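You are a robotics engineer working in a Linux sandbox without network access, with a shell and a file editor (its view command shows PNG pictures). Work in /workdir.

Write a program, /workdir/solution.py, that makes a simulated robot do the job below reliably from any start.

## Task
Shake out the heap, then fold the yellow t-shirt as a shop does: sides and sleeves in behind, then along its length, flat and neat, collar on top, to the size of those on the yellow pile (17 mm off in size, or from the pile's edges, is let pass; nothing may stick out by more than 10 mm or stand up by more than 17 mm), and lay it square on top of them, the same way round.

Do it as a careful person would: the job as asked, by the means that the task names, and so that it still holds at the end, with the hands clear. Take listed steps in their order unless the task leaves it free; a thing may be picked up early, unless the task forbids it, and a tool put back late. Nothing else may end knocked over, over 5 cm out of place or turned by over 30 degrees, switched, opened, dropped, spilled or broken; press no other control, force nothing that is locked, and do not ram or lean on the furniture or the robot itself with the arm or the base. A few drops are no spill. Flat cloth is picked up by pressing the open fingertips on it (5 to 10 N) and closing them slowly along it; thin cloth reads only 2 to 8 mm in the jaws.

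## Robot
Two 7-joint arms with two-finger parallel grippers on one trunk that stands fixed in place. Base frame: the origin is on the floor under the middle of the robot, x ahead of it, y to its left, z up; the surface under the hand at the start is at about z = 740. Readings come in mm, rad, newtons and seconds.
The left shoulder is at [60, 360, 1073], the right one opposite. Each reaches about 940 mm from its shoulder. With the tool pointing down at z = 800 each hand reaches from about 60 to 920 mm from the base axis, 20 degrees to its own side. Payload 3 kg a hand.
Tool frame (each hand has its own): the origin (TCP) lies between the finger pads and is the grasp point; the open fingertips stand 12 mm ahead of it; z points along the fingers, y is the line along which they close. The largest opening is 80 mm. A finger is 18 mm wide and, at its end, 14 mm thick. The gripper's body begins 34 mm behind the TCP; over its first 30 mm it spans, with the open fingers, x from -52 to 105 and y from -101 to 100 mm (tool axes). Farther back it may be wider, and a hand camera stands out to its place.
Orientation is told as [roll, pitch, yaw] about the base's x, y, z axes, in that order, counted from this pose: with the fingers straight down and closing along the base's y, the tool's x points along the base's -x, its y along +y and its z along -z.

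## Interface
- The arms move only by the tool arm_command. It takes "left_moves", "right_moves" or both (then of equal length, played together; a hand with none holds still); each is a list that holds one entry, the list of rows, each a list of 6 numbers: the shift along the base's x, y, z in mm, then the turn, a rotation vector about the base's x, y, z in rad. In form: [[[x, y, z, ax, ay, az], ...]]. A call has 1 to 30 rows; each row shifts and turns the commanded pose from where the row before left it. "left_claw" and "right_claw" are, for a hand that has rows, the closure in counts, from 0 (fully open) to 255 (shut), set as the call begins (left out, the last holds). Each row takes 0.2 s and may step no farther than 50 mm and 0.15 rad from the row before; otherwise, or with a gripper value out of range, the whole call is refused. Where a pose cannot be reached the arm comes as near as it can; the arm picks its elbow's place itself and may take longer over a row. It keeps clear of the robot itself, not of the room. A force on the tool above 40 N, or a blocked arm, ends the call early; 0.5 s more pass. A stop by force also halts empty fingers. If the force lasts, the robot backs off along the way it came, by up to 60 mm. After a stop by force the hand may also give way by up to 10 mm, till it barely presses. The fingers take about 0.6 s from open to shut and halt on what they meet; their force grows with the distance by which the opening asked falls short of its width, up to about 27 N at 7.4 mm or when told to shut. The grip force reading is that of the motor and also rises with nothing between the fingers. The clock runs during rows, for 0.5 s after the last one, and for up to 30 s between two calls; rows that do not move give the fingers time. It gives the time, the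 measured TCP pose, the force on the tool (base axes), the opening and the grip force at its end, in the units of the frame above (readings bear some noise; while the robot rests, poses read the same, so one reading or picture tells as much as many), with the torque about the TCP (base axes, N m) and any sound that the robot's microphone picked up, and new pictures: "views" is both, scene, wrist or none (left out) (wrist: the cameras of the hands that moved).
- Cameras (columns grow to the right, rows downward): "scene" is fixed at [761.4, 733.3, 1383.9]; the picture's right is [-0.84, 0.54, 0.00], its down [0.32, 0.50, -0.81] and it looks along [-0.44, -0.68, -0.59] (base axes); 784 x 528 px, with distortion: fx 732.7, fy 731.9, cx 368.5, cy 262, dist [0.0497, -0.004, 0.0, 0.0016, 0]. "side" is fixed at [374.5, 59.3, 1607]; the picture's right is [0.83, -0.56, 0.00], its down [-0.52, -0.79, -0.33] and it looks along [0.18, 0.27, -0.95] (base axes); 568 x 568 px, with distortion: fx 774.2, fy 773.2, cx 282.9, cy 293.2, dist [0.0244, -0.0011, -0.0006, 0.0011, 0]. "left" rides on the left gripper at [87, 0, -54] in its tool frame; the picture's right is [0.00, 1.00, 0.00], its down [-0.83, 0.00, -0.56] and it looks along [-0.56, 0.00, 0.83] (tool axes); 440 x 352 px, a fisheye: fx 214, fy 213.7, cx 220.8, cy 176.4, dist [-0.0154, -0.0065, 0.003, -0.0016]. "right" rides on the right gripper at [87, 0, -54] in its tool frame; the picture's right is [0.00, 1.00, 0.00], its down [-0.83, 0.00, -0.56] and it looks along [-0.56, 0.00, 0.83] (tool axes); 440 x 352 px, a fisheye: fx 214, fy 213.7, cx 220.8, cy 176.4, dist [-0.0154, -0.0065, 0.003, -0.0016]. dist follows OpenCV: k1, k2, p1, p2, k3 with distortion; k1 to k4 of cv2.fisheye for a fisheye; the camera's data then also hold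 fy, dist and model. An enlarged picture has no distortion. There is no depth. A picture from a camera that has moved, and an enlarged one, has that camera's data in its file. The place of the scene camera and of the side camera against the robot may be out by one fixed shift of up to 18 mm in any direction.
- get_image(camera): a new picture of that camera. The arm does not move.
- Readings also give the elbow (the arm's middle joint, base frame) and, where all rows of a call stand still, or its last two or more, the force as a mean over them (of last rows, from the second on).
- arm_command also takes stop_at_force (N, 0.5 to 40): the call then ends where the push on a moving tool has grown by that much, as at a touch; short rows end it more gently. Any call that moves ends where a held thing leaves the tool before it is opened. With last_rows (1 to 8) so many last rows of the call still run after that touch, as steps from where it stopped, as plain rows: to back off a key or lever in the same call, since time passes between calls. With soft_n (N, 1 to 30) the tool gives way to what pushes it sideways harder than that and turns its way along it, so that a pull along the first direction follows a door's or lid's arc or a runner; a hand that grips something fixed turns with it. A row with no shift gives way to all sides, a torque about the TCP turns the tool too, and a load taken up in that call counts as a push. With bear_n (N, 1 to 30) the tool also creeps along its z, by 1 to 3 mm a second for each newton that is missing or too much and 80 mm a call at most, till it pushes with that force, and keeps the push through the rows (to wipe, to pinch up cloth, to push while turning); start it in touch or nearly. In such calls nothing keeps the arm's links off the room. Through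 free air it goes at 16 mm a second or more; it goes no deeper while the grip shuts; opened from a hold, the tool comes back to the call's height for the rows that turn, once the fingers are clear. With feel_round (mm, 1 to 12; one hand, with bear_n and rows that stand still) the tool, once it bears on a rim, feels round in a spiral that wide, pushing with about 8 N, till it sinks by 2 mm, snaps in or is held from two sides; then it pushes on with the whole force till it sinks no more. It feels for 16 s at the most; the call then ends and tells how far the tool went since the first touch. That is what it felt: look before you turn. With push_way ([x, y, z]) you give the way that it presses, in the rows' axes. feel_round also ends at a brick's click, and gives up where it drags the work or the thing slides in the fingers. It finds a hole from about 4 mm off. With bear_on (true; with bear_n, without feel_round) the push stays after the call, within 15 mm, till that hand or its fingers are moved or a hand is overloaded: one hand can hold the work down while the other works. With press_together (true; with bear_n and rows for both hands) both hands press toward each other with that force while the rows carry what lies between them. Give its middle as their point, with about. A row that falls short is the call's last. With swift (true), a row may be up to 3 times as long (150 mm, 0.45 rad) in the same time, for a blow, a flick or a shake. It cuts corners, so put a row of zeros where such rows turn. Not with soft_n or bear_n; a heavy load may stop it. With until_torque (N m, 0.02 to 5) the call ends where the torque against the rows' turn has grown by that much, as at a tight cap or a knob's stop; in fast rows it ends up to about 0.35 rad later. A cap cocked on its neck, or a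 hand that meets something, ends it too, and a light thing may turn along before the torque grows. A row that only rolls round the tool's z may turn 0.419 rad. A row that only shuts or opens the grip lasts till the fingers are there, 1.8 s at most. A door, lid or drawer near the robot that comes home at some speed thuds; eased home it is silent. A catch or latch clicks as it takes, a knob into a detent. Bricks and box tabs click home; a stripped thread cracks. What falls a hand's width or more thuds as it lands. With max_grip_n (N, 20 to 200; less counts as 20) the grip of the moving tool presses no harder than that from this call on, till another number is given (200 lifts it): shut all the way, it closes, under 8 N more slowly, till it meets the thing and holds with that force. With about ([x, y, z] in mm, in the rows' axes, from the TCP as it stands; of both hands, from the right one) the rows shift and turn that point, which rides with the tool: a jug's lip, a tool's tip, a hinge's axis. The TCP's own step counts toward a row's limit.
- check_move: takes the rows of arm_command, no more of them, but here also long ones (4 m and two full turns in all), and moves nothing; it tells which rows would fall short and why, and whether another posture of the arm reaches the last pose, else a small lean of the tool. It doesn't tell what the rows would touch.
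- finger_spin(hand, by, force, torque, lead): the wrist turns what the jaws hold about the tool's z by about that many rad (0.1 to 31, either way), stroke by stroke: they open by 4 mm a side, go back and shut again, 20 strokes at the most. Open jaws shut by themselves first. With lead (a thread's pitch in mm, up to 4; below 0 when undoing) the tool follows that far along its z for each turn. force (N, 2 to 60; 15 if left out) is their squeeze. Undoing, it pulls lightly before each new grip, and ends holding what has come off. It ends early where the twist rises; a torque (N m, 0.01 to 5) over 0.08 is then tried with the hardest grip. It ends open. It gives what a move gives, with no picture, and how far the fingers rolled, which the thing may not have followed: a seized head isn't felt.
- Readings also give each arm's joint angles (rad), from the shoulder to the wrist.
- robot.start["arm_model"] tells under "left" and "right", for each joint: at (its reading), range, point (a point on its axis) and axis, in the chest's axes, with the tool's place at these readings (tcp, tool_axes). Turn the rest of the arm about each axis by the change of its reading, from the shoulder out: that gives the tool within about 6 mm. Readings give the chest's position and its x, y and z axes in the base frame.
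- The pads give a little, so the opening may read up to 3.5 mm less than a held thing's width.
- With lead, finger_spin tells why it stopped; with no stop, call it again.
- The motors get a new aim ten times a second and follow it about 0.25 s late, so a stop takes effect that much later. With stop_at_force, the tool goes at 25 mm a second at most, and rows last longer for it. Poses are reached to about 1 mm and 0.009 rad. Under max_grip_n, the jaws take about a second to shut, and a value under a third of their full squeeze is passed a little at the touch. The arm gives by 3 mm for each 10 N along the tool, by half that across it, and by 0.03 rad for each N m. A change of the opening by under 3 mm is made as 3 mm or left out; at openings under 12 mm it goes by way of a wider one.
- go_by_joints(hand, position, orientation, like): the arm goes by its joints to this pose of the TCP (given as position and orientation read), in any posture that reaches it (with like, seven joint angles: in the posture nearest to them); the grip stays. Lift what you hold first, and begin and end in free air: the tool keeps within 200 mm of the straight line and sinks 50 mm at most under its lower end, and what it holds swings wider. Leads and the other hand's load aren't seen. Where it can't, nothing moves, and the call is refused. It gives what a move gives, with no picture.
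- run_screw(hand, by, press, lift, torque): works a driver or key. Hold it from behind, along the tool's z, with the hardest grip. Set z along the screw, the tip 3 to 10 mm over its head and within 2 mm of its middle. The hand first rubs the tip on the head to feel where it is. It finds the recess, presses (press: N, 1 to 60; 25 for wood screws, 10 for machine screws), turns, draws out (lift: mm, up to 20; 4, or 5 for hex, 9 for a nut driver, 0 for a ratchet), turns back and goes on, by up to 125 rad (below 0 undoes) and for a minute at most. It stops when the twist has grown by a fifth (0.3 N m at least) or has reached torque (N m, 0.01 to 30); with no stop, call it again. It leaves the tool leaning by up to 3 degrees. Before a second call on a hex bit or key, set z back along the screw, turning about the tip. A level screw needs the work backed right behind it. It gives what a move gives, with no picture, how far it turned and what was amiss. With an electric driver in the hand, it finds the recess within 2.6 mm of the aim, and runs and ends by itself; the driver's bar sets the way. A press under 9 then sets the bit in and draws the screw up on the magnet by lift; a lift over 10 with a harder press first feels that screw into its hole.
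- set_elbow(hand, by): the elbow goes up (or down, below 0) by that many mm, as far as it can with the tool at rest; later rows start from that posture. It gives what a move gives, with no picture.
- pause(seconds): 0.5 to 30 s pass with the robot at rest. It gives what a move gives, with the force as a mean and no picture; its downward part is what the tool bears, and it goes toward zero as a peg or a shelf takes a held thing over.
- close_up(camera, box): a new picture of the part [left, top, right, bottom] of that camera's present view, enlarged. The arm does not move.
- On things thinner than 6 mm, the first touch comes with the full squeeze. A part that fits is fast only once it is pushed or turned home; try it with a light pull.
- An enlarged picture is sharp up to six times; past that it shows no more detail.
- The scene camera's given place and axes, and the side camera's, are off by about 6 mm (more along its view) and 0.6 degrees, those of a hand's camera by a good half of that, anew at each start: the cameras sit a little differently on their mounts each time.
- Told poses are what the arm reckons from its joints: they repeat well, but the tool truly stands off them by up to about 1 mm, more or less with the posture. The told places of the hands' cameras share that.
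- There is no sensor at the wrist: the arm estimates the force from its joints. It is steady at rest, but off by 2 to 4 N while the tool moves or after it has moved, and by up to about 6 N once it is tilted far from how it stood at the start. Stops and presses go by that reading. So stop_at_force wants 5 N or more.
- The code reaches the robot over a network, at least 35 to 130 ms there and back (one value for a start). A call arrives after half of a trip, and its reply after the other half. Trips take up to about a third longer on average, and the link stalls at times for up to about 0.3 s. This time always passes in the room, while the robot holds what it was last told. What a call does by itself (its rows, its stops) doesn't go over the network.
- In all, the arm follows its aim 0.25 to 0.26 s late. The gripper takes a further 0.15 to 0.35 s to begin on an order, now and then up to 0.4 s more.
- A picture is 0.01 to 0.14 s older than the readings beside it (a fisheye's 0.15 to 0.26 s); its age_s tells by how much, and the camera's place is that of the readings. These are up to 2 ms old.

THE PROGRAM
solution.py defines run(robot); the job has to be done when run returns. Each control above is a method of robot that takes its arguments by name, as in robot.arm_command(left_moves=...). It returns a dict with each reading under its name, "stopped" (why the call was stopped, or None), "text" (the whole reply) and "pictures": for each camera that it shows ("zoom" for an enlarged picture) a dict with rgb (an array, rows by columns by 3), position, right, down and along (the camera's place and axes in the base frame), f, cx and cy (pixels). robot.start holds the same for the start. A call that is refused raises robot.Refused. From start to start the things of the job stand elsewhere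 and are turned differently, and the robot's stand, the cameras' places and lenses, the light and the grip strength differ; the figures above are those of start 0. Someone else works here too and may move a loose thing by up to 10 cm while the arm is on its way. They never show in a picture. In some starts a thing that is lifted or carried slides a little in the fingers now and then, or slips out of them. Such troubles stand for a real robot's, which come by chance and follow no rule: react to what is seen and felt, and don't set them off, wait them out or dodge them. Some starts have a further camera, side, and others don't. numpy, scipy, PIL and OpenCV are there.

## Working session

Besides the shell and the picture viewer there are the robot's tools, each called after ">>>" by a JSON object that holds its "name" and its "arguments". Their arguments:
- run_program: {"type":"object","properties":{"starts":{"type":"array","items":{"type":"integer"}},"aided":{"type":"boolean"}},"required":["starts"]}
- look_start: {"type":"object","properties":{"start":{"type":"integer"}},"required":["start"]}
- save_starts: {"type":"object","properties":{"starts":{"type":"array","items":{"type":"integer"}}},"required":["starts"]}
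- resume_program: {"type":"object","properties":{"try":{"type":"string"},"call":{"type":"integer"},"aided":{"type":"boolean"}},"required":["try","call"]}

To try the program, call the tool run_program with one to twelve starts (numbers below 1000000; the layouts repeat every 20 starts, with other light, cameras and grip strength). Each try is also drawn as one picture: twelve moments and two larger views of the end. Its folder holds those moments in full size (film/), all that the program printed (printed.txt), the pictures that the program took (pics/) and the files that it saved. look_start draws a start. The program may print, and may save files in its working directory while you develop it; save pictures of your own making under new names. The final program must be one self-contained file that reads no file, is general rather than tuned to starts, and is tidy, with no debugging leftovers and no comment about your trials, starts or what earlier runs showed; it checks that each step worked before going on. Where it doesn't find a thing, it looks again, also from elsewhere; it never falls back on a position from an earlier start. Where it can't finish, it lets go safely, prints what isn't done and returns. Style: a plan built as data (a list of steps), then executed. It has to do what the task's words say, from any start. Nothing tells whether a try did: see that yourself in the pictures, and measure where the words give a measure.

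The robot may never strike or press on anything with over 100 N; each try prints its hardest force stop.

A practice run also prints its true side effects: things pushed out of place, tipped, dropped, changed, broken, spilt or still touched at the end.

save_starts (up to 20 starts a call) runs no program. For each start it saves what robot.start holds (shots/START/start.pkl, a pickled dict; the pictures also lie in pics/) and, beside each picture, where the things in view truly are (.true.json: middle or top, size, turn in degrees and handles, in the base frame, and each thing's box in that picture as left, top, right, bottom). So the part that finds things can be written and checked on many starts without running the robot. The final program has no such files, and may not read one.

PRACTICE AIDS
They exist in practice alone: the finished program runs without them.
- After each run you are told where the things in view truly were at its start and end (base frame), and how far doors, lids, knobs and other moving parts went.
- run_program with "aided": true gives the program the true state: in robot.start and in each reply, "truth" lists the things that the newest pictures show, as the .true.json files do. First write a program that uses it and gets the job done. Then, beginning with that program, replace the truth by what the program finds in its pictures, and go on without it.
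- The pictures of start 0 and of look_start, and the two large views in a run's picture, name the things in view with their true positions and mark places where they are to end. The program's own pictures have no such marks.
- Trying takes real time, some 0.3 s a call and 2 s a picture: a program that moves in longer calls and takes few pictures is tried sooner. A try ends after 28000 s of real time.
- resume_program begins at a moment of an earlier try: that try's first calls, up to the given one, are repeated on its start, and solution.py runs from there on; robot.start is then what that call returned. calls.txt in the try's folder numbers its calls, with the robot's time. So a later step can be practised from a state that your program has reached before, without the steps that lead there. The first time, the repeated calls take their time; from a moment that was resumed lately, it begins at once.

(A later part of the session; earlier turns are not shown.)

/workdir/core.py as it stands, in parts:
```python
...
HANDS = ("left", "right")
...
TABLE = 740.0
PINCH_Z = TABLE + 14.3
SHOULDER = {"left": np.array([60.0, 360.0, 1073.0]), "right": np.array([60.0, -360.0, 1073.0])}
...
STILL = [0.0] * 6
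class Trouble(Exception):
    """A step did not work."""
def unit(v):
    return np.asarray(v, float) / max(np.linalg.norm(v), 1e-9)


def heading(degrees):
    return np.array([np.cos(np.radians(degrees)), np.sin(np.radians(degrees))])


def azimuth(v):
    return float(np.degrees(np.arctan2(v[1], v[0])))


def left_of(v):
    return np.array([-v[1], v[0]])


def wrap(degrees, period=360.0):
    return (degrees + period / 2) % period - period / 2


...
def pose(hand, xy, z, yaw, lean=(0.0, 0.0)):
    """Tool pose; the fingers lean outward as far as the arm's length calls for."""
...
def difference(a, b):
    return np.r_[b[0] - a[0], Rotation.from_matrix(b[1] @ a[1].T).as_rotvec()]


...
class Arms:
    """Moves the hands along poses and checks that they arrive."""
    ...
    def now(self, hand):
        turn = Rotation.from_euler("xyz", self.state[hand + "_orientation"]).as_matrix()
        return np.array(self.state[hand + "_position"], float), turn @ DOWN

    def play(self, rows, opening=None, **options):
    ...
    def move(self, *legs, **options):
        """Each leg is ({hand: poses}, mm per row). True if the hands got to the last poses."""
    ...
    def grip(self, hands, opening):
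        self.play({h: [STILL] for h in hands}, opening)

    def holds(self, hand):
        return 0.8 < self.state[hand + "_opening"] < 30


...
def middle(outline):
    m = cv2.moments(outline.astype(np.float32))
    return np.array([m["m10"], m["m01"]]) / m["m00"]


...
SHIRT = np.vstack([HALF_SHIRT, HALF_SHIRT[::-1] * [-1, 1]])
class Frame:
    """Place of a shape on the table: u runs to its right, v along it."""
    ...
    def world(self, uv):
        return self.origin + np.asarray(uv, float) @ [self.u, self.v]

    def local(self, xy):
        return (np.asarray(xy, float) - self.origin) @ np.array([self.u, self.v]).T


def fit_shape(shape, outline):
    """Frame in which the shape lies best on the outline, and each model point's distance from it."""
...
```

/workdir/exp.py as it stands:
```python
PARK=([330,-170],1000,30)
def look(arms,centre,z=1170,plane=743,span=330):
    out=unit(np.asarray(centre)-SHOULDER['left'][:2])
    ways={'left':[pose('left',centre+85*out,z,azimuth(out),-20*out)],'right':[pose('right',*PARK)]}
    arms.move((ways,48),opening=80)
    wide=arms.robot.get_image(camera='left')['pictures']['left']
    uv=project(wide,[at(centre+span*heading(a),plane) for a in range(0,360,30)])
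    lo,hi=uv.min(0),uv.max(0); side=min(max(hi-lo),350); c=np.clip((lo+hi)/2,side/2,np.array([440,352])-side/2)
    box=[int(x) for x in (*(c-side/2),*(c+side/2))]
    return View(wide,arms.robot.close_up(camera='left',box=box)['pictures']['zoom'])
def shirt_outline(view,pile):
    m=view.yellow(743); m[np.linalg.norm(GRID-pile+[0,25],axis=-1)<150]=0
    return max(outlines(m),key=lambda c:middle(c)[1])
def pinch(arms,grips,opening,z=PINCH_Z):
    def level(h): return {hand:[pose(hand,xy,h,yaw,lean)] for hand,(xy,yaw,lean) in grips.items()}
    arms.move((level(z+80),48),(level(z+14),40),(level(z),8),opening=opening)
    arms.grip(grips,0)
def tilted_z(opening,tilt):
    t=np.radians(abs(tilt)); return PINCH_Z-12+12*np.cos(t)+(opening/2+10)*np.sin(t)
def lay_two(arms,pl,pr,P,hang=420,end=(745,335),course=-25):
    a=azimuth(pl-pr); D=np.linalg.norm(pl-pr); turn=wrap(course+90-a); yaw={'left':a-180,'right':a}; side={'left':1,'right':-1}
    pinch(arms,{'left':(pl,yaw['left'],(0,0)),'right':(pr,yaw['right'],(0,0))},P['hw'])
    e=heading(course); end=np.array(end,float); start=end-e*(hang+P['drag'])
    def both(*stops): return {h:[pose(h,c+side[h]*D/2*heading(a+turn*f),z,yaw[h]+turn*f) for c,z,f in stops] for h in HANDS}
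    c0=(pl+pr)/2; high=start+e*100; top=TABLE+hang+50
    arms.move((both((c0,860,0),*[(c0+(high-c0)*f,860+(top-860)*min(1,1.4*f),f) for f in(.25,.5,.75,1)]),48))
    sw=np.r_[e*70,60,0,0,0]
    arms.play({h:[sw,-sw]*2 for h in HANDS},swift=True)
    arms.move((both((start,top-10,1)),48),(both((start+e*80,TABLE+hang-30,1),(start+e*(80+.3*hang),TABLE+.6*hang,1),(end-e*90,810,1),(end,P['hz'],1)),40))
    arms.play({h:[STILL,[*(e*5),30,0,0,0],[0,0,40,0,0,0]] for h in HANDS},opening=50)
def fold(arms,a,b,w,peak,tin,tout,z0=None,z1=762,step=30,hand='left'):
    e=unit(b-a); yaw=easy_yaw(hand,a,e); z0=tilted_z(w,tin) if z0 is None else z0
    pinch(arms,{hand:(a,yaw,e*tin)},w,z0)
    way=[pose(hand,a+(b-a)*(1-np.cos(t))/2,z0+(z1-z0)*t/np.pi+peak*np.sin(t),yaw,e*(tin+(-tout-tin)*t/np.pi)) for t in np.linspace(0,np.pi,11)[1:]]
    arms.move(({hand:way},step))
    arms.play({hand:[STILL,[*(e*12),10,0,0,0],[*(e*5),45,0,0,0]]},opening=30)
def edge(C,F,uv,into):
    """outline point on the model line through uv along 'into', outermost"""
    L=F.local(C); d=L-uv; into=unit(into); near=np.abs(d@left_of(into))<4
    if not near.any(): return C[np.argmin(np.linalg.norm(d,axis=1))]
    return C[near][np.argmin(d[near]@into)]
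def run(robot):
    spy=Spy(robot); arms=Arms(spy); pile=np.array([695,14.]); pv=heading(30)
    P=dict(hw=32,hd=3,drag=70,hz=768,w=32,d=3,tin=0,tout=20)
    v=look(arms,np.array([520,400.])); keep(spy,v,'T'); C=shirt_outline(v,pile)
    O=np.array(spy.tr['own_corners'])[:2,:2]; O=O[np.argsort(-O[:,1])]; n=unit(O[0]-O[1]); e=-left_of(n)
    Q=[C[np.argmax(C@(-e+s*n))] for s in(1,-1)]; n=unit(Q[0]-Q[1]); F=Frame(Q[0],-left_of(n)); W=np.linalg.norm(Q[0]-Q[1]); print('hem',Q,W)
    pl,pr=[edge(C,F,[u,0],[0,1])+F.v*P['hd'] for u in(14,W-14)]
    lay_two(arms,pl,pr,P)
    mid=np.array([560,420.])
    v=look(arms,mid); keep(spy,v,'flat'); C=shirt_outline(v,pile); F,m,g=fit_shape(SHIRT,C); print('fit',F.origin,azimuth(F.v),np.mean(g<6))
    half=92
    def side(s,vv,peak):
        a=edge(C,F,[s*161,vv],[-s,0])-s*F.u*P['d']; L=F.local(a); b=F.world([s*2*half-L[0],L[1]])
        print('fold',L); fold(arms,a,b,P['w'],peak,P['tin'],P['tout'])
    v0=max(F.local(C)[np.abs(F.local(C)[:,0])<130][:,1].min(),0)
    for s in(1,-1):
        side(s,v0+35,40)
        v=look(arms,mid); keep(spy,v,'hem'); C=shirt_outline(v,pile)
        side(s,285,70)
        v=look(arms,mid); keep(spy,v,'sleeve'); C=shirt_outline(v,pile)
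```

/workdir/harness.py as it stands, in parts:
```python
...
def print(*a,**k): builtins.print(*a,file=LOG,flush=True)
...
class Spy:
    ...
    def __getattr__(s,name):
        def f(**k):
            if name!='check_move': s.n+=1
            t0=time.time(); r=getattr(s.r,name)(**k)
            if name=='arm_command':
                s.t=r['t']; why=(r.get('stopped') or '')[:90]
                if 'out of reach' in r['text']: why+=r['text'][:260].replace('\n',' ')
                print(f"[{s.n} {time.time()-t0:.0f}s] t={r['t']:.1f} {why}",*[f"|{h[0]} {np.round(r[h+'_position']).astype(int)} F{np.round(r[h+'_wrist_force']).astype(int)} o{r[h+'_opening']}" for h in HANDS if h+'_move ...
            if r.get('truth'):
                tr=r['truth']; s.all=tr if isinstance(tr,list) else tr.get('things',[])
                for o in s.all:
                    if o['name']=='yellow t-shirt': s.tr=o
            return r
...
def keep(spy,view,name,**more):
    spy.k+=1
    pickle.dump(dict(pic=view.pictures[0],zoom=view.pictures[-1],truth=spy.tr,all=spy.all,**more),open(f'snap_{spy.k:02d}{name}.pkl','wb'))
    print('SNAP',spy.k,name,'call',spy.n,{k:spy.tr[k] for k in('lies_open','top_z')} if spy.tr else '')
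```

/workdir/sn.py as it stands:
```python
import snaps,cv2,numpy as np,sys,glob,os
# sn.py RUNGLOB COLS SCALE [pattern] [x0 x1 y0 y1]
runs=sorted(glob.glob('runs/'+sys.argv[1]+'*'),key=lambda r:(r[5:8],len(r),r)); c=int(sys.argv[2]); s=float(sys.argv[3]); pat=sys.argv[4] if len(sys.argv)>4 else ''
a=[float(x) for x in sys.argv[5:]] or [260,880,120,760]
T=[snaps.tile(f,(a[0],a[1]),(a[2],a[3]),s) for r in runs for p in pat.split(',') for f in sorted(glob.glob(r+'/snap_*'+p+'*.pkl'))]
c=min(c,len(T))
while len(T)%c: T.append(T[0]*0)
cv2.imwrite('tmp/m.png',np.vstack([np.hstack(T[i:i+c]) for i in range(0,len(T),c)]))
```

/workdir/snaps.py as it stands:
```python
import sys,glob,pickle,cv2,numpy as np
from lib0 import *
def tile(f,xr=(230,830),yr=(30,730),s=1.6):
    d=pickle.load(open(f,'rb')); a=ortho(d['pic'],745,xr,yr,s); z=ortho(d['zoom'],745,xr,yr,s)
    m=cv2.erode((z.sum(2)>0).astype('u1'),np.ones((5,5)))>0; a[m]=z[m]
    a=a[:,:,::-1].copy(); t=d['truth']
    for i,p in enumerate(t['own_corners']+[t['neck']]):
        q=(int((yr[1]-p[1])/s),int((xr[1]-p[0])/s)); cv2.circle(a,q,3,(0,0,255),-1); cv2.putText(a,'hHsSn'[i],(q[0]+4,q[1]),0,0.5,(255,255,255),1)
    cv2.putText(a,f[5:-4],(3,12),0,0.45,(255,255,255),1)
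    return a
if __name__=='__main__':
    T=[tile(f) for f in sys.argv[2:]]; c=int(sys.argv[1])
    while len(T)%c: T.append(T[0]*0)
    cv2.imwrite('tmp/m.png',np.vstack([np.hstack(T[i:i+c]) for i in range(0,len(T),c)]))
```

View /workdir/tmp/m.png

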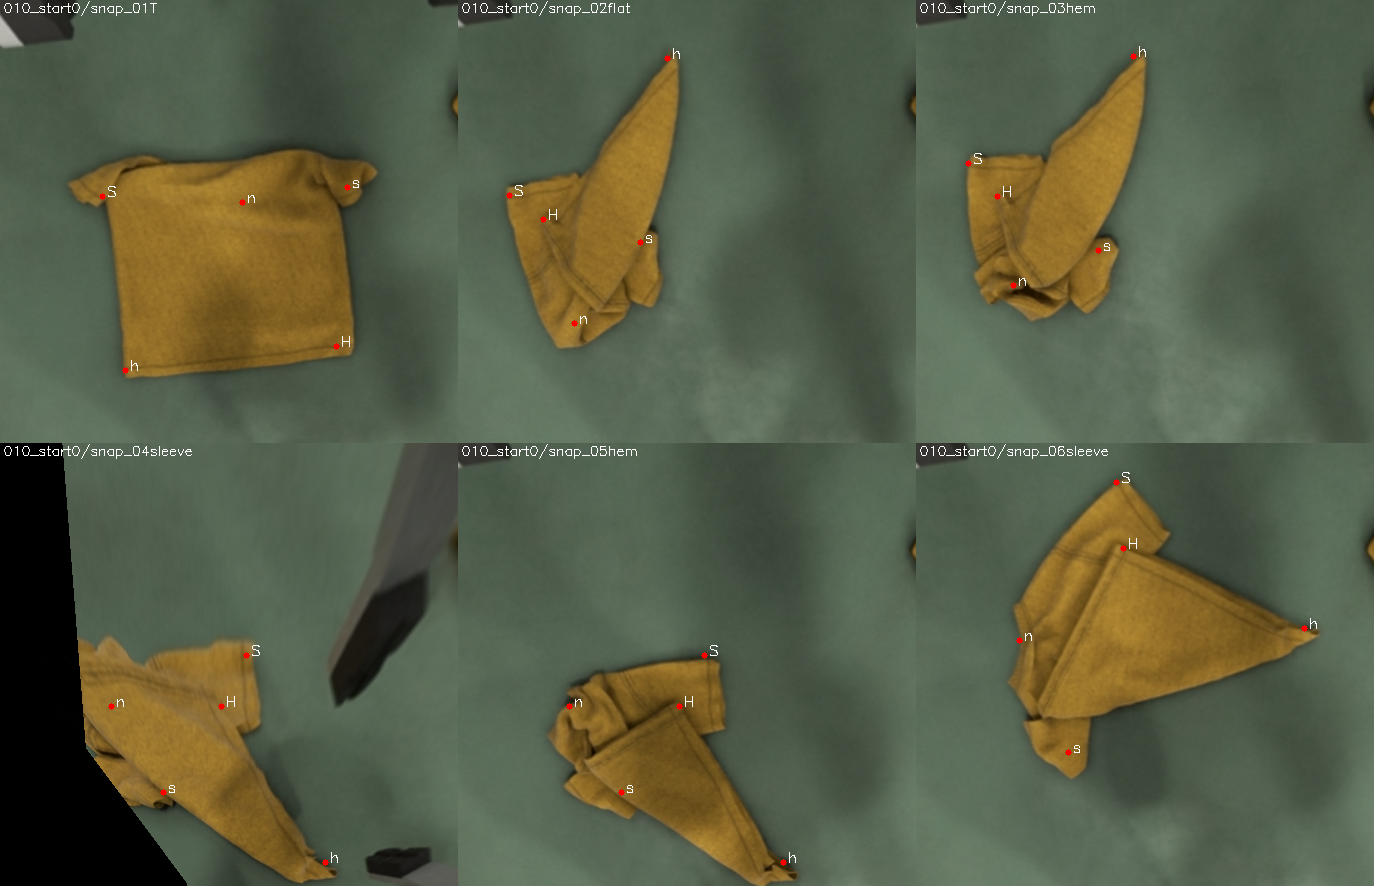

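```bash
cd /workdir; python3 - <<'E'
s=open('exp.py').read()
s=s[:s.index('def run(robot)')]
s=s.replace("""    pinch(arms,{'left':(pl,yaw['left'],(0,0)),'right':(pr,yaw['right'],(0,0))},P['hw'])
""","""    tw={'left':-P['tw'],'right':P['tw']}
    pinch(arms,{'left':(pl,yaw['left']+tw['left'],(0,0)),'right':(pr,yaw['right']+tw['right'],(0,0))},P['hw'])
""").replace("z,yaw[h]+turn*f)","z,yaw[h]+turn*f+tw[h]*(1-f*P['untw']))")
s=s.replace("""    sw=np.r_[e*70""","""    if not all(arms.holds(h) for h in HANDS): raise Trouble('lost')
    sw=np.r_[e*70""")
s=s.replace("""    arms.move(({hand:way},step))
""","""    if not arms.move(({hand:way},step)): raise Trouble('fold')
""")
s+='''
def hem_lay(spy,arms,pile,P):
    v=look(arms,np.array([520,400.])); keep(spy,v,'T'); C=shirt_outline(v,pile)
    O=np.array(spy.tr['own_corners'])[:2,:2]; O=O[np.argsort(-O[:,1])]; n=unit(O[0]-O[1]); e=-left_of(n)
    Q=[C[np.argmax(C@(-e+s*n))] for s in(1,-1)]; n=unit(Q[0]-Q[1]); F=Frame(Q[0],-left_of(n)); W=np.linalg.norm(Q[0]-Q[1]); print('hem',Q,W)
    pl,pr=[F.world([u,P['hd']]) for u in(P['hu'],W-P['hu'])]
    lay_two(arms,pl,pr,P)
def sides(spy,arms,pile,P,mid):
    v=look(arms,mid); keep(spy,v,'flat'); C=shirt_outline(v,pile); F,m,g=fit_shape(SHIRT,C); print('fit',F.origin,azimuth(F.v),np.mean(g<6))
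    if np.mean(g<6)<.35: raise Trouble('not flat')
    half=P['half']
    def side(s,vv,peak):
        a=edge(C,F,[s*161,vv],[-s,0])-s*F.u*P['d']; L=F.local(a); b=F.world([s*2*half-L[0],L[1]])
        print('fold',L)
        if s*L[0]>half+10: fold(arms,a,b,P['w'],peak,P['tin'],P['tout'])
    v0=max(F.local(C)[np.abs(F.local(C)[:,0])<130][:,1].min(),0)
    for s in(1,-1):
        for k in P['order']:
            side(s,*{'h':(v0+35,40),'s':(285,70),'a':(225,50),'m':(150,50)}[k])
            v=look(arms,mid); keep(spy,v,k); C=shirt_outline(v,pile)
    return F,C
def length(spy,arms,pile,P,F,C):
    L=F.local(C); top=L[:,1].max(); line=top-P['len']; u0=np.mean([L[L[:,1]<250][:,0].min(),L[L[:,1]<250][:,0].max()]); u1=np.mean([L[L[:,1]>300][:,0].min(),L[L[:,1]>300][:,0].max()])
    if P['over']=='hem': a=edge(C,F,[u0,0],[0,1])+F.v*P['ld']; ue=u1
    else: a=edge(C,F,[u1,440],[0,-1])-F.v*P['ld']; ue=u0
    b=F.world([ue,2*line-F.local(a)[1]]); print('length',F.local(a),F.local(b))
    fold(arms,a,b,P['lw'],P['lpeak'],0,20,z0=755,z1=778)
    v=look(arms,F.world([0,line+(110 if P['over']=='hem' else -110)]),1080,span=200); keep(spy,v,'packet'); return shirt_outline(v,pile)
def carry(spy,arms,pile,pv,P,F,C):
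    c=F.v if P['over']=='hem' else -F.v
    G=Frame(middle(C),c); L=G.local(C); u0=np.mean([L[:,0].min(),L[:,0].max()]); a=edge(C,G,[u0,-110],[0,1])+c*P['cd']; print('packet',np.ptp(L,axis=0))
    target=-pv if P['over']=='hem' else pv; turn=wrap(azimuth(target)-azimuth(c))
    end=pile-pv*(114-P['cend']); best=None
    for t in(turn,turn-360*np.sign(turn)):
        for k in range(-3,4):
            y=azimuth(c)-90+180*k; m=max(abs(y-azimuth(a-SHOULDER['left'][:2])+45),abs(y+t-azimuth(end-SHOULDER['left'][:2])+45))
            if best is None or m<best[0]: best=(m,y,t)
    _,yaw,turn=best; print('yaw',best)
    pinch(arms,{'left':(a,yaw,c*P['ctin'])},P['cw'],tilted_z(P['cw'],P['ctin'])+P['cz'])
    H=782+235; s0=end+pv*(225+P['cdrag'])
    way=[pose('left',a+c*30,800,yaw),pose('left',a+c*150,930,yaw),pose('left',a+c*180,H+30,yaw)]+[pose('left',a+c*180+(s0-a-c*180)*f,H+30,yaw+turn*f) for f in(.25,.5,.75,1)]
    if not arms.move(({'left':way},36)): raise Trouble('carry')
    for cam in('scene','left'): arms.robot.get_image(camera=cam)
    y=yaw+turn; way=[pose('left',s0-pv*40,H-25,y,pv*5),pose('left',s0-pv*130,H-110,y,pv*12),pose('left',end+pv*40,835,y,pv*20),pose('left',end,P['cz1'],y,pv*P['ctout'])]
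    arms.move(({'left':way},25))
    arms.play({'left':[STILL,[*(-pv*15),10,0,0,0],[*(-pv*10),45,0,0,0]]},opening=40)
    v=look(arms,pile,1080,782,200); keep(spy,v,'pile'); arms.robot.get_image(camera='scene')
BASE=dict(hw=48,hd=14,hu=14,tw=45,untw=1,drag=70,hz=768,w=40,d=8,tin=0,tout=20,half=92,order='hs',over='hem',len=225,ld=10,lw=44,lpeak=70,
          cd=10,cw=50,ctin=0,cz=4,cend=5,cdrag=20,cz1=812,ctout=28)
def run(robot):
    spy=Spy(robot); arms=Arms(spy); pile=np.array([695,14.]); pv=heading(30); P=dict(BASE)
    try:
        hem_lay(spy,arms,pile,P)
        F,C=sides(spy,arms,pile,P,np.array([560,420.]))
        C=length(spy,arms,pile,P,F,C)
        carry(spy,arms,pile,pv,P,F,C)
    except Trouble as e: print('TROUBLE',e)
'''
open('exp.py','w').write(s)
s=open('core.py').read()
s=s.replace("0.8 < self.state","0.4 < self.state")
open('core.py','w').write(s)
E
cat core.py harness.py exp.py > solution.py; python3 -c "import ast;ast.parse(open('solution.py').read())"
```

```text
(no output)
```

>>> {"name": "resume_program", "arguments": {"try": "006_start0", "call": 22, "aided": true}}

```text
start 0: the program ran to its end; ended at 150 s after 58 calls; force stops 0; side effects: none; picture: runs/011_start0/film.png
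truly, at the start (base frame, mm): yellow t-shirt middle [595.0, 261.0, 767.0], its own corners (two of the hem, then the upper outer ends) [[605.0, 256.0, 741.0], [572.0, 305.0, 741.0], [550.0, 339.0, 742.0], [645.0, 184.0, 741.0]], the middle of its top edge [599.0, 369.0, 743.0], 25% lying open; folded yellow t-shirt middle [695.0, 14.0, 771.0], turned -60.0 degrees
truly, at the end (base frame, mm): yellow t-shirt middle [680.0, 17.0, 804.0], its own corners (two of the hem, then the upper outer ends) [[699.0, 26.0, 807.0], [757.0, -26.0, 792.0], [697.0, 41.0, 811.0], [688.0, -29.0, 803.0]], the middle of its top edge [772.0, 87.0, 783.0], 24% lying open; folded yellow t-shirt middle [695.0, 14.0, 771.0], turned -60.0 degrees; folded yellow t-shirt middle [701.0, 18.0, 750.0], turned -62.0 degrees
```

```bash
cd /workdir; python3 sn.py 011 4 1.5 '' 260 880 -150 760; cat runs/011_start0/log.txt | grep -v 'o79\|o80'| cut -c1-150
```

```text
SNAP 1 T call 3 {'lies_open': 0.64, 'top_z': 780.0}
hem [array([353.7, 583.8]), array([386.1, 269.3])] 316.200753595601
[4 7s] t=49.6  |l [368 571 755] F[1 0 0] o48.0 |r [398 286 756] F[0 0 2] o48.0
[5 11s] t=51.3  |l [368 571 755] F[ 0 -2  1] o2.8 |r [399 286 756] F[0 1 4] o2.8
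[6 18s] t=54.6  |l [ 453  630 1210] F[0 0 0] o2.8 |r [ 330  369 1210] F[1 1 0] o2.5
[7 7s] t=55.9 t: 55.9 left_position: [515.6, 600.5, 1270.2] left_orientation: [0.0, -0.005, -2.009] left_wrist_force: [-1.1, 0.5, -1.3] left_moment: [
[8 25s] t=61.1  |l [806 466 767] F[1 0 1] o2.5 |r [684 205 768] F[0 0 0] o2.5
[9 8s] t=63.0  |l [811 464 838] F[ 2 -1  0] o49.9 |r [689 203 838] F[-1  0  0] o49.9
SNAP 2 flat call 12 {'lies_open': 0.9, 'top_z': 773.0}
fit [771.9 322.5] 155.00326796294507 0.5885167464114832
fold [156.1  52.3]
[13 5s] t=70.2  |l [791 487 755] F[0 1 3] o39.7
[14 7s] t=71.5  |l [791 486 755] F[-1  1  3] o2.5
[15 14s] t=74.1  |l [736 370 761] F[ 1 -1  2] o2.5
[16 11s] t=76.4  |l [729 355 816] F[ 2 -1  1] o30.4
SNAP 3 h call 19 {'lies_open': 0.81, 'top_z': 772.0}
fold [214.2 281.6]
[20 4s] t=81.9  |l [608 636 755] F[1 0 2] o40.0
[21 6s] t=83.0  |l [608 636 755] F[1 0 3] o2.2
[22 16s] t=85.8  |l [503 414 762] F[1 0 1] o2.2
[23 8s] t=87.3  |l [496 398 816] F[ 1 -1 -1] o30.4
SNAP 4 s call 26 {'lies_open': 0.69, 'top_z': 775.0}
fold [-153.3   48.9]
[27 7s] t=93.0  |l [662 205 755] F[1 0 1] o39.7
[28 10s] t=94.1  |l [662 205 755] F[1 0 2] o2.2
[29 14s] t=96.7  |l [715 314 761] F[1 2 1] o2.2
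[30 8s] t=99.0  |l [722 330 816] F[3 0 1] o30.1
SNAP 5 h call 33 {'lies_open': 0.61, 'top_z': 776.0}
fold [-220.3  281.8]
[34 4s] t=104.7  |l [423 242 755] F[0 0 3] o39.7
[35 11s] t=105.8  |l [423 242 755] F[2 1 5] o1.2
[36 41s] t=108.6  |l [532 474 762] F[1 1 1] o1.2
[37 20s] t=110.1  |l [539 489 816] F[ 0  0 -2] o30.1
SNAP 6 s call 40 {'lies_open': 0.52, 'top_z': 776.0}
length [ 4.3 11.1] [  3.3 391.9]
[41 8s] t=117.0  |l [764 331 755] F[0 1 5] o44.0
[42 10s] t=118.3  |l [764 331 756] F[2 1 3] o2.5
[43 35s] t=123.2  |l [418 491 776] F[2 0 0] o2.5
[44 9s] t=125.0  |l [403 498 832] F[2 2 0] o29.4
SNAP 7 packet call 47 {'lies_open': 0.27, 'top_z': 793.0}
packet [216.3 228.7]
yaw (75.6713865588749, -114.99673203705493, 54.996732037054926)
[48 8s] t=133.8  |l [585 412 761] F[ 0 -1  7] o49.6
[49 12s] t=135.3  |l [586 413 761] F[0 2 9] o3.7
[50 30s] t=141.4  |l [ 812   81 1045] F[1 0 0] o3.7
[53 27s] t=145.9  |l [602 -39 812] F[2 0 1] o3.7
[54 10s] t=147.8  |l [579 -53 867] F[1 0 0] o39.7
SNAP 8 pile call 57 {'lies_open': 0.24, 'top_z': 835.0}
```

View /workdir/tmp/m.png

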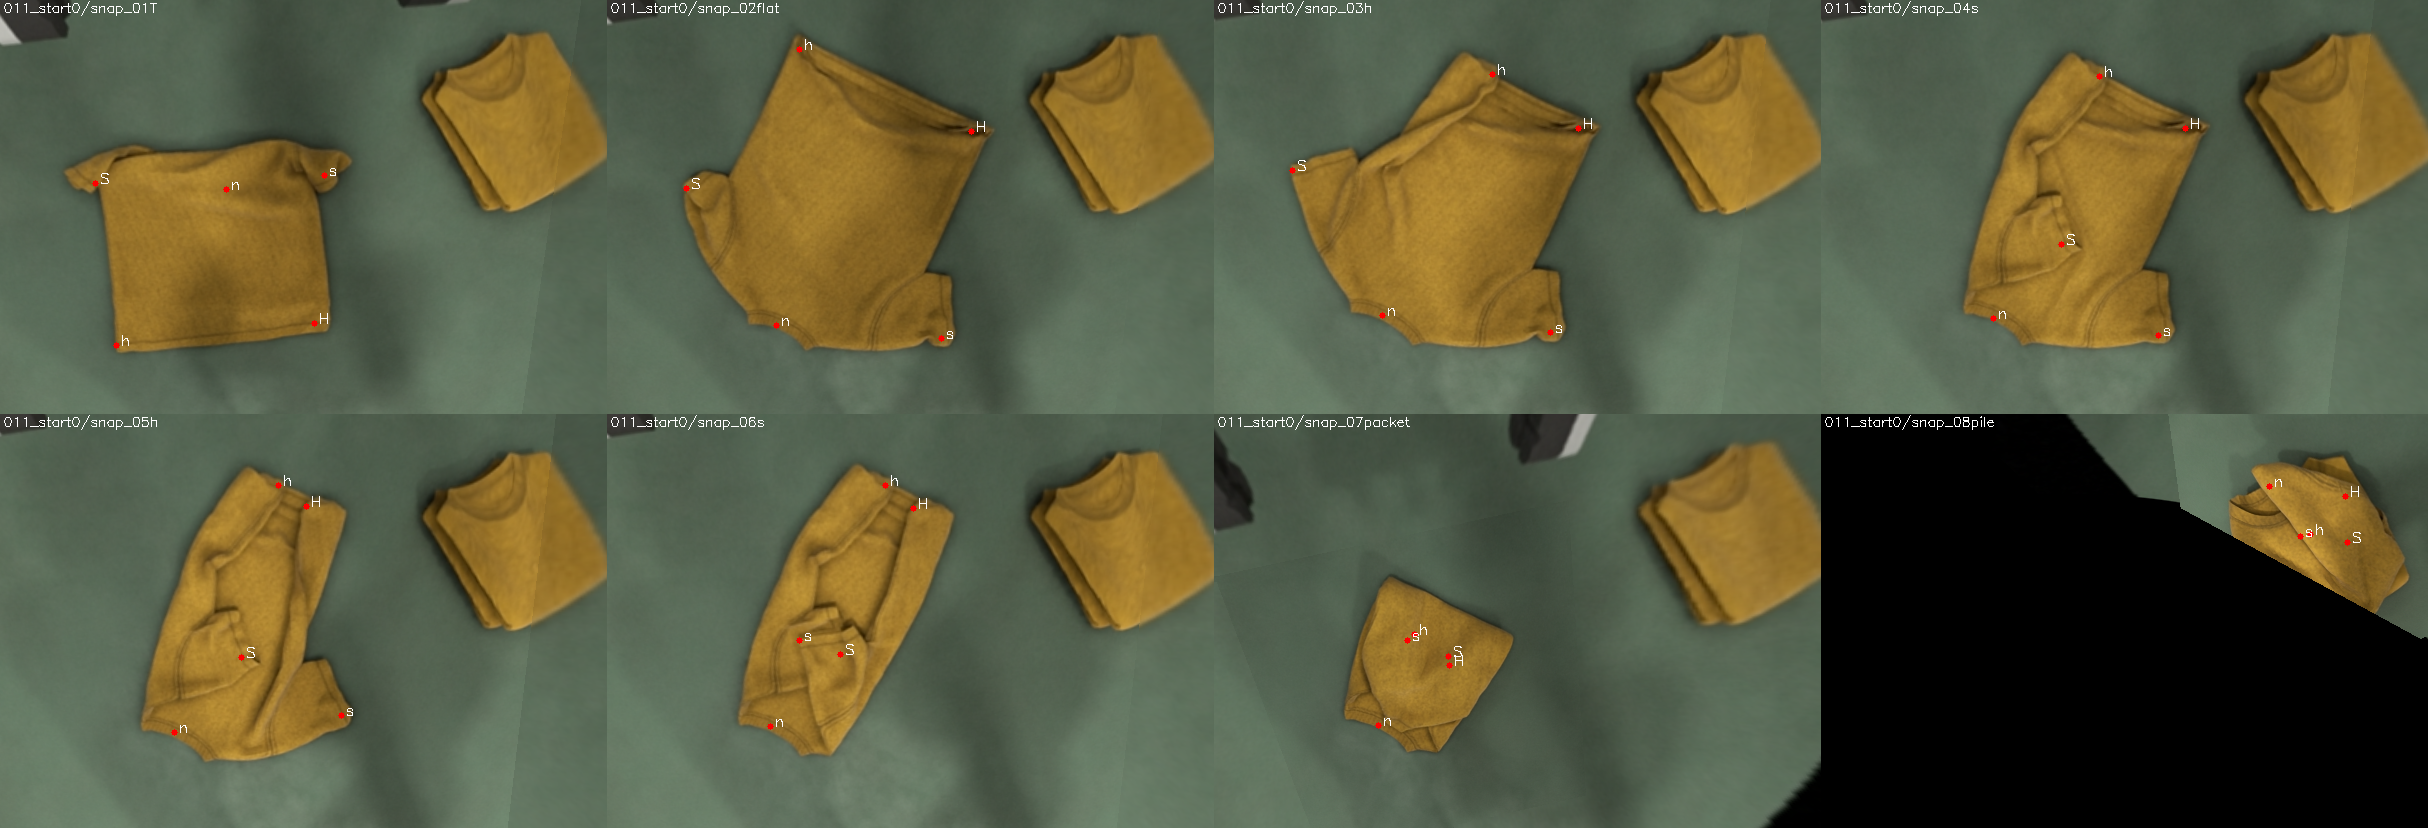

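```bash
cd /workdir; ls runs/011_start0/pics | grep png | tail -8; tail -3 runs/011_start0/log.txt | cut -c1-330; python3 - <<'E'
import cv2,glob,numpy as np
fs=sorted(glob.glob('/workdir/runs/011_start0/pics/*.png'))[-5:]
T=[cv2.imread(f) for f in fs]; T=[cv2.resize(t,(int(t.shape[1]*400/t.shape[0]),400)) for t in T]
cv2.imwrite('/workdir/tmp/m.png',np.hstack([T[0],T[1],T[2],T[4]]))
E
```

```text
082_zoom.png
090_left.png
091_zoom.png
097_scene.png
098_left.png
103_left.png
104_zoom.png
105_scene.png
[54 10s] t=147.8  |l [579 -53 867] F[1 0 0] o39.7
[55 2s] t=149.5  |l [ 769  -26 1080] F[ 2  1 -1] o79.7 |r [ 330 -170 1000] F[0 0 1] o80.0
SNAP 8 pile call 57 {'lies_open': 0.24, 'top_z': 835.0}
```

View /workdir/tmp/m.png

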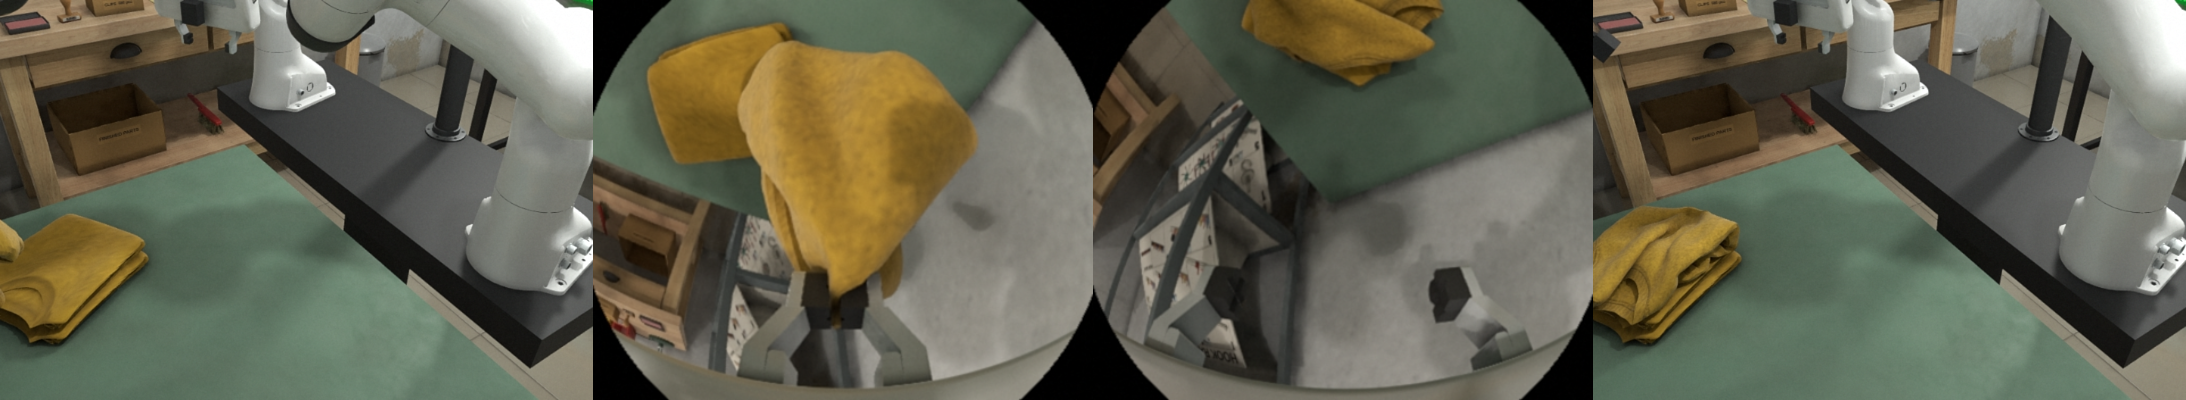

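```bash
cd /workdir; python3 - <<'E'
s=open('exp.py').read()
s=s[:s.index('def length(')]
s=s.replace("""    ways={'left':[pose('left',centre+85*out,z,azimuth(out),-20*out)],'right':[pose('right',*PARK)]}
""","""    for tilt in (20,15,10,5,0):
        mine=pose('left',centre+(60+tilt)*out-(20-tilt)*(z-plane)/100*out,z,azimuth(out),-tilt*out)
        if np.degrees(np.arccos(-mine[1][2,2]))>tilt-1 and mine[1][:2,2]@out<=1e-6: break
    ways={'left':[mine],'right':[pose('right',*PARK)]}
""")
s=s.replace("""        a=edge(C,F,[s*161,vv],[-s,0])-s*F.u*P['d']; L=F.local(a); b=F.world([s*2*half-L[0],L[1]])""","""        a=edge(C,F,[s*161,vv],[-s,0])-s*F.u*P['d']; L=F.local(a); b=F.world([s*2*half-L[0],L[1]+(P['dv'] if vv>200 else -P['dh'])])""")
s=s.replace("'s':(285,70)","'s':(P['sv'],P['speak'])").replace("if s*L[0]>half+10","if s*L[0]>half")
s+='''
SIDE={'left':1,'right':-1}
def pair(c,z,D,a,lean=(0,0),vee=0,twist=0):
    """both hands on a line through c at azimuth a (right to left), jaws across it"""
    n=heading(a)
    return {h:pose(h,c+s*D/2*n,z,a-90-s*(90+twist),np.asarray(lean)-s*vee*n) for h,s in SIDE.items()}
def ways(*pairs): return {h:[p[h] for p in pairs] for h in HANDS}
def pinch2(arms,c,z,D,a,w,**k):
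    arms.move((ways(pair(c,z+80,D,a,**k)),48),(ways(pair(c,z+14,D,a,**k)),40),(ways(pair(c,z,D,a,**k)),8),opening=w)
    arms.grip(HANDS,0)
    if not all(arms.holds(h) for h in HANDS): raise Trouble('no hold')
def need(ok,why):
    if not ok: raise Trouble(why)
def shoulder_lay(spy,arms,pile,P,hem=np.array([693,281.]),course=-31):
    v=look(arms,np.array([560,420.])); keep(spy,v,'pre'); C=shirt_outline(v,pile); F,m,g=fit_shape(SHIRT,C); print('fit',F.origin,azimuth(F.v),np.mean(g<6))
    Q=[edge(C,F,[s*P['su'],400],[0,-1])-F.v*P['sd'] for s in(1,-1)]; vg=np.mean(F.local(Q)[:,1])
    c0=(Q[0]+Q[1])/2; D=np.linalg.norm(Q[0]-Q[1]); a=azimuth(Q[0]-Q[1]); a=wrap(a-60,180)+60; tw=P['stw']
    pinch2(arms,c0,PINCH_Z,D,a,P['sw'],twist=tw)
    e=heading(course); A=course+90; end=hem-e*vg; start=end+e*(vg+P['sdrag']); top=TABLE+vg+60; high=start-e*130
    def S(c,z,f=1,lean=0): return pair(c,z,D,a+(A-a)*f,lean=e*lean,twist=tw)
    need(arms.move((ways(S(c0+e*20,820,0),*[S(c0+(high-c0)*f,820+(top-820)*min(1,1.2*f),f) for f in(.25,.5,.75,1)]),48)),'lift')
    sw=np.r_[e*60,40,0,0,0]
    arms.play({h:[sw,-sw]*2 for h in HANDS},swift=True)
    arms.robot.get_image(camera='scene')
    need(arms.move((ways(S(start,top-20)),48),(ways(S(start-e*80,TABLE+vg-30),S(start-e*(80+.3*vg),TABLE+.6*vg),S(end+e*90,805),S(end,P['sz'])),40)),'lay')
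    arms.play({h:[STILL,[0,0,30,0,0,0],[0,0,40,0,0,0]] for h in HANDS},opening=50)
def length(spy,arms,pile,P,F,C):
    L=F.local(C); top=L[:,1].max(); line=top-P['len']; low=L[L[:,1]<90]; hi=L[L[:,1]>300]
    u0=np.mean([low[:,0].min(),low[:,0].max()]); u1=np.mean([hi[:,0].min(),hi[:,0].max()]); D=P['lD']
    v0=max(F.local(edge(C,F,[u0+s*D/2,0],[0,1]))[1] for s in(1,-1))+P['ld']
    a=F.world([u0,v0]); b=F.world([u1,2*line-v0]); A=wrap(azimuth(F.u)-60,180)+60; print('length',F.local(a),F.local(b))
    z0=P['lz']; pinch2(arms,a,z0,D,A,P['lw'],vee=8)
    need(arms.move((ways(*[pair(a+(b-a)*(1-np.cos(t))/2,z0+(P['lz1']-z0)*t/np.pi+P['lpeak']*np.sin(t),D,A,lean=-F.v*P['ltout']*t/np.pi,vee=8) for t in np.linspace(0,np.pi,11)[1:]]),30)),'length')
    arms.play({h:[STILL,[*(F.v*12),10,0,0,0],[*(F.v*5),45,0,0,0]] for h in HANDS},opening=30)
    v=look(arms,F.world([0,line+110]),1080,span=200); keep(spy,v,'packet'); return shirt_outline(v,pile)
def carry(spy,arms,pile,pv,P,F,C):
    c=F.v; G=Frame(middle(C),c); L=G.local(C); low=L[L[:,1]<-40]; u0=np.mean([low[:,0].min(),low[:,0].max()]); D=P['cD']; print('packet',np.ptp(L,axis=0))
    Q=[edge(C,G,[u0+s*D/2,-110],[0,1])+c*P['cd'] for s in(1,-1)]; a=(Q[0]+Q[1])/2; A=wrap(azimuth(G.u)-60,180)+60; B=azimuth(pv)+90
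    pinch2(arms,a,P['cz'],D,A,P['cw'],vee=8)
    end=pile-pv*(114-P['cend']); H=782+235; s0=end+pv*(225+P['cdrag']); m=a+c*150
    def S(p,z,f=1,lean=0): return pair(p,z,D,A+(B-A)*f,lean=pv*lean,vee=8)
    need(arms.move((ways(S(a+c*20,810,0),S(a+c*110,920,0),S(m,H+20,0),*[S(m+(s0-m)*f,H+20,f) for f in(.25,.5,.75,1)]),30)),'carry')
    for cam in('scene','left','right'): arms.robot.get_image(camera=cam)
    need(arms.move((ways(S(s0-pv*40,H-25,1,5),S(s0-pv*130,H-110,1,12),S(end+pv*40,835,1,20),S(end,P['cz1'],1,P['ctout'])),25)),'lay on pile')
    arms.play({h:[STILL,[*(-pv*15),10,0,0,0],[*(-pv*10),45,0,0,0]] for h in HANDS},opening=40)
    arms.play({'right':[[-20,-30,30,0,0,0]]*4,'left':[[0,10,30,0,0,0]]*4})
    v=look(arms,pile,1060,782,200); keep(spy,v,'pile'); arms.robot.get_image(camera='scene')
BASE=dict(hw=48,hd=14,hu=14,tw=45,untw=1,drag=70,hz=768,w=40,d=8,tin=0,tout=20,half=102,order='sh',sv=275,speak=80,dv=10,dh=0,
          su=120,sd=14,stw=65,sw=44,sdrag=60,sz=760,
          len=225,ld=10,lw=44,lz=757,lz1=780,lpeak=130,lD=130,ltout=15,
          cD=130,cd=4,cw=50,cz=764,cend=5,cdrag=20,cz1=812,ctout=25)
def run(robot):
    spy=Spy(robot); arms=Arms(spy); pile=np.array([695,14.]); pv=heading(30); P=dict(BASE)
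    try:
        shoulder_lay(spy,arms,pile,P)
        F,C=sides(spy,arms,pile,P,np.array([520,400.]))
        C=length(spy,arms,pile,P,F,C)
        carry(spy,arms,pile,pv,P,F,C)
    except Trouble as e: print('TROUBLE',e)
'''
open('exp.py','w').write(s)
s=open('harness.py').read()
s=s.replace("if 'out of reach' in r['text']: why+=r['text'][:260].replace('\\n',' ')","if 'out of reach' in r['text'][:300]: why+=r['text'][:260].replace('\\n',' ')")
open('harness.py','w').write(s)
E
cat core.py harness.py exp.py > solution.py; python3 -c "import ast;ast.parse(open('solution.py').read())"; sed -n 28,38p runs/011_start0/calls.txt; grep -c . runs/011_start0/calls.txt; grep '^\[7 ' runs/011_start0/log.txt
```

```text
28 54.6 s arm_command
29 55.9 s arm_command
30 61.1 s arm_command
31 63.0 s arm_command
32 67.1 s arm_command
33 67.1 s get_image
34 67.2 s close_up
35 70.2 s arm_command
36 71.5 s arm_command
37 74.1 s arm_command
38 76.4 s arm_command
80
[7 7s] t=55.9 t: 55.9 left_position: [515.6, 600.5, 1270.2] left_orientation: [0.0, -0.005, -2.009] left_wrist_force: [-1.1, 0.5, -1.3] left_moment: [-0.08, 0.03, 0.02] left_opening: 2.8 left_grip_force: 26.9 left_joint angles: [-0.098, -0.129, -0.356, 1.696, -0.042, 1.571, |l [ 516  600 1270] F[-1  0 -1] o2.8 |r [ 378  346 1255] F[1 0 1] o2.5
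```

```bash
cd /workdir; python3 - <<'E'
s=open('harness.py').read()
s=s.replace("if 'out of reach' in r['text'][:300]: why+=r['text'][:260].replace('\\n',' ')","if 'out of reach' in r['text']: i=r['text'].index('out of reach'); why+=r['text'][max(0,i-12):i+170].replace('\\n',' ').replace('approached as far as the arm can','')")
open('harness.py','w').write(s)
E
cat core.py harness.py exp.py > solution.py
```

```text
(no output)
```

>>> {"name": "resume_program", "arguments": {"try": "011_start0", "call": 31, "aided": true}}

```text
start 0: the program ran to its end; ended at 76 s after 6 calls; force stops 0; side effects: child tee is still touched; picture: runs/012_start0/film.png
truly, at the start (base frame, mm): yellow t-shirt middle [595.0, 261.0, 767.0], its own corners (two of the hem, then the upper outer ends) [[605.0, 256.0, 741.0], [572.0, 305.0, 741.0], [550.0, 339.0, 742.0], [645.0, 184.0, 741.0]], the middle of its top edge [599.0, 369.0, 743.0], 25% lying open; folded yellow t-shirt middle [695.0, 14.0, 771.0], turned -60.0 degrees
truly, at the end (base frame, mm): yellow t-shirt middle [572.0, 423.0, 799.0], its own corners (two of the hem, then the upper outer ends) [[789.0, 482.0, 762.0], [659.0, 229.0, 756.0], [372.0, 340.0, 812.0], [546.0, 576.0, 804.0]], the middle of its top edge [445.0, 484.0, 882.0], 66% lying open
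```

```bash
cd /workdir; python3 sn.py 012 4 1.5 '' 240 860 -150 700; cat runs/012_start0/log.txt | grep -v 'o79\|o80'| cut -c1-250
```

```text
SNAP 1 pre call 3 {'lies_open': 0.9, 'top_z': 773.0}
fit [770.8 321.8] 155.04758427628343 0.5980861244019139
[4 13s] t=72.7  |l [472 588 755] F[1 0 2] o43.7 |r [366 380 756] F[ 0 -1  5] o44.0
[5 23s] t=74.4  |l [472 587 755] F[ 1 -1  2] o3.4 |r [366 380 755] F[1 0 2] o1.9
[6 23s] t=75.9 ] left hand out of reach, : row 4 (row 4: the arm would meet the other arm; short by 15.0 mm and 0.0 rad) right_position: [406.2, 349.7, 892.5] right_ |l [526 549 919] F[ 0 -1  0] o3.4 |r [406 350 892] F[0 0 1] o1.9
TROUBLE lift
```

View /workdir/tmp/m.png

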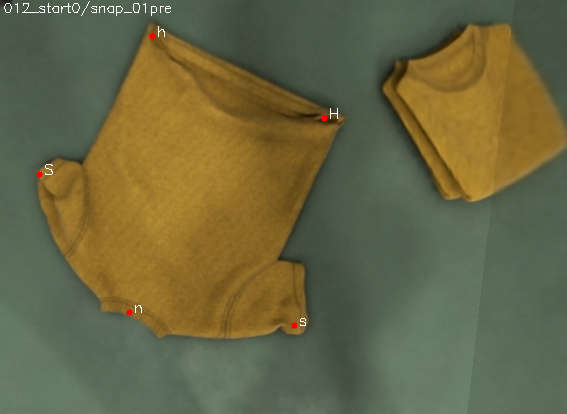

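```bash
cd /workdir; cp exp.py exp12.py; python3 - <<'E'
s=open('exp.py').read()
s=s[:s.index('def run(robot)')]
s+='''
def check(arms,W):
    rows={h:[difference(a,b).tolist() for a,b in zip([arms.now(h),*w],w)] for h,w in W.items()}
    return arms.robot.check_move(**{h+'_moves':[r] for h,r in rows.items()})['text'].replace('\\n',' ')[:300]
def run(robot):
    spy=Spy(robot); arms=Arms(spy); hem=np.array([693,281.]); e=heading(-31); A=59
    def home(): arms.move(({'left':[pose('left',(520,560),950,-100)],'right':[pose('right',(480,100),950,70)]},48))
    def test(name,prs):
        home(); W=ways(*prs); print('CHECK',name,check(arms,W))
        ok=arms.move((ways(prs[0]),48),(W,48)); print('REAL',name,ok,arms.state['left_elbow'],arms.state['right_elbow'])
    end=hem-e*385; start=end+e*445; high=start-e*130; c0=np.array([419,484.])
    for tw,vee,D in((65,0,233),(-65,10,233),(0,0,233)):
        test(f'sh {tw} {vee}',[pair(c,z,D,A,vee=vee,twist=tw) for c,z in((c0,800),(c0+(high-c0)*.25,930),(c0+(high-c0)*.5,1050),(high,1200),(start,1180),(start-e*200,970),(end,800))])
    for vee in(8,15,22):
        a=hem-e*15; b=hem-e*410
        test(f'len {vee}',[pair(a+(b-a)*(1-np.cos(t))/2,800+100*np.sin(t),130,A,vee=vee) for t in np.linspace(0,np.pi,7)])
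'''
open('exp.py','w').write(s)
E
cat core.py harness.py exp.py > solution.py
```

```text
(no output)
```

>>> {"name": "resume_program", "arguments": {"try": "011_start0", "call": 31}}

```text
start 0: the program ran to its end; ended at 125 s after 21 calls; force stops 0; side effects: none; picture: runs/013_start0/film.png
truly, at the start (base frame, mm): yellow t-shirt middle [595.0, 261.0, 767.0], its own corners (two of the hem, then the upper outer ends) [[605.0, 256.0, 741.0], [572.0, 305.0, 741.0], [550.0, 339.0, 742.0], [645.0, 184.0, 741.0]], the middle of its top edge [599.0, 369.0, 743.0], 25% lying open; folded yellow t-shirt middle [695.0, 14.0, 771.0], turned -60.0 degrees
truly, at the end (base frame, mm): yellow t-shirt middle [574.0, 421.0, 745.0], its own corners (two of the hem, then the upper outer ends) [[806.0, 472.0, 762.0], [683.0, 214.0, 756.0], [372.0, 259.0, 750.0], [598.0, 641.0, 741.0]], the middle of its top edge [392.0, 506.0, 742.0], 90% lying open
```

```bash
cd /workdir; cat runs/013_start0/log.txt | sed 's/right_position.*|l/|l/; s/left_position.*|l/|l/' | cut -c1-330
```

```text
[1 4s] t=65.7  |l [521 560 950] F[0 1 0] o49.9 |r [480  99 949] F[0 0 1] o49.9
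CHECK sh 65 0 every row is in reach
[2 6s] t=73.1  |l [648 443 990] F[1 0 0] o49.9 |r [529 245 990] F[0 0 2] o49.9
[3 5s] t=76.7  |l [422 578 800] F[1 1 1] o49.9 |r [303 380 799] F[0 1 1] o49.9
REAL sh 65 0 True [91.1, 578.9, 1313.0] [185.0, -64.0, 1132.2]
[4 3s] t=80.2  |l [520 562 949] F[3 0 0] o49.9 |r [479 100 950] F[0 0 0] o49.9
CHECK sh -65 10 every row is in reach
[5 5s] t=86.9  |l [617 463 959] F[0 1 0] o49.9 |r [499 264 959] F[0 0 0] o49.9
[6 3s] t=89.4  |l [423 578 799] F[ 1  0 -1] o49.9 |r [303 380 800] F[0 0 1] o49.9
REAL sh -65 10 True [128.0, 549.1, 1330.1] [140.0, -60.0, 1173.1]
[7 2s] t=92.3  |l [520 560 951] F[ 1 -1  0] o49.9 |r [480  99 950] F[-1 -1  0] o49.9
CHECK sh 0 0 every row is in reach
[8 6s] t=99.6  |l [553 501 905] F[0 0 0] o49.9 |r [435 301 905] F[1 0 1] o49.9
[9 3s] t=102.0  |l [423 579 799] F[0 2 0] o49.9 |r [302 380 798] F[1 0 1] o49.9
REAL sh 0 0 True [90.1, 581.2, 1311.0] [168.0, -58.1, 1135.9]
[10 2s] t=104.2  |l [521 561 950] F[ 2  1 -1] o49.9 |r [480 100 950] F[ 0 -1  1] o49.9
CHECK len 8 every row is in reach
[11 4s] t=109.0  |l [375 547 800] F[0 0 2] o49.9 |r [308 436 800] F[0 0 1] o49.9
REAL len 8 True [50.2, 583.9, 1310.0] [159.0, -51.1, 1111.1]
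[12 4s] t=112.2  |l [519 560 950] F[2 0 0] o49.9 |r [480 101 950] F[ 0 -1  0] o49.9
CHECK len 15 every row is in reach
[13 4s] t=117.0  |l [375 547 800] F[0 2 0] o49.9 |r [307 436 800] F[0 1 1] o49.9
REAL len 15 True [37.2, 606.1, 1286.9] [150.9, -48.1, 1105.2]
[14 3s] t=120.1  |l [519 561 950] F[0 1 0] o49.9 |r [480 100 950] F[ 0 -1  1] o49.9
CHECK len 22 every row is in reach
[15 4s] t=124.9  |l [374 547 799] F[2 2 2] o49.9 |r [309 436 800] F[0 1 2] o49.9
REAL len 22 True [29.0, 624.2, 1263.1] [142.1, -48.9, 1128.9]
```

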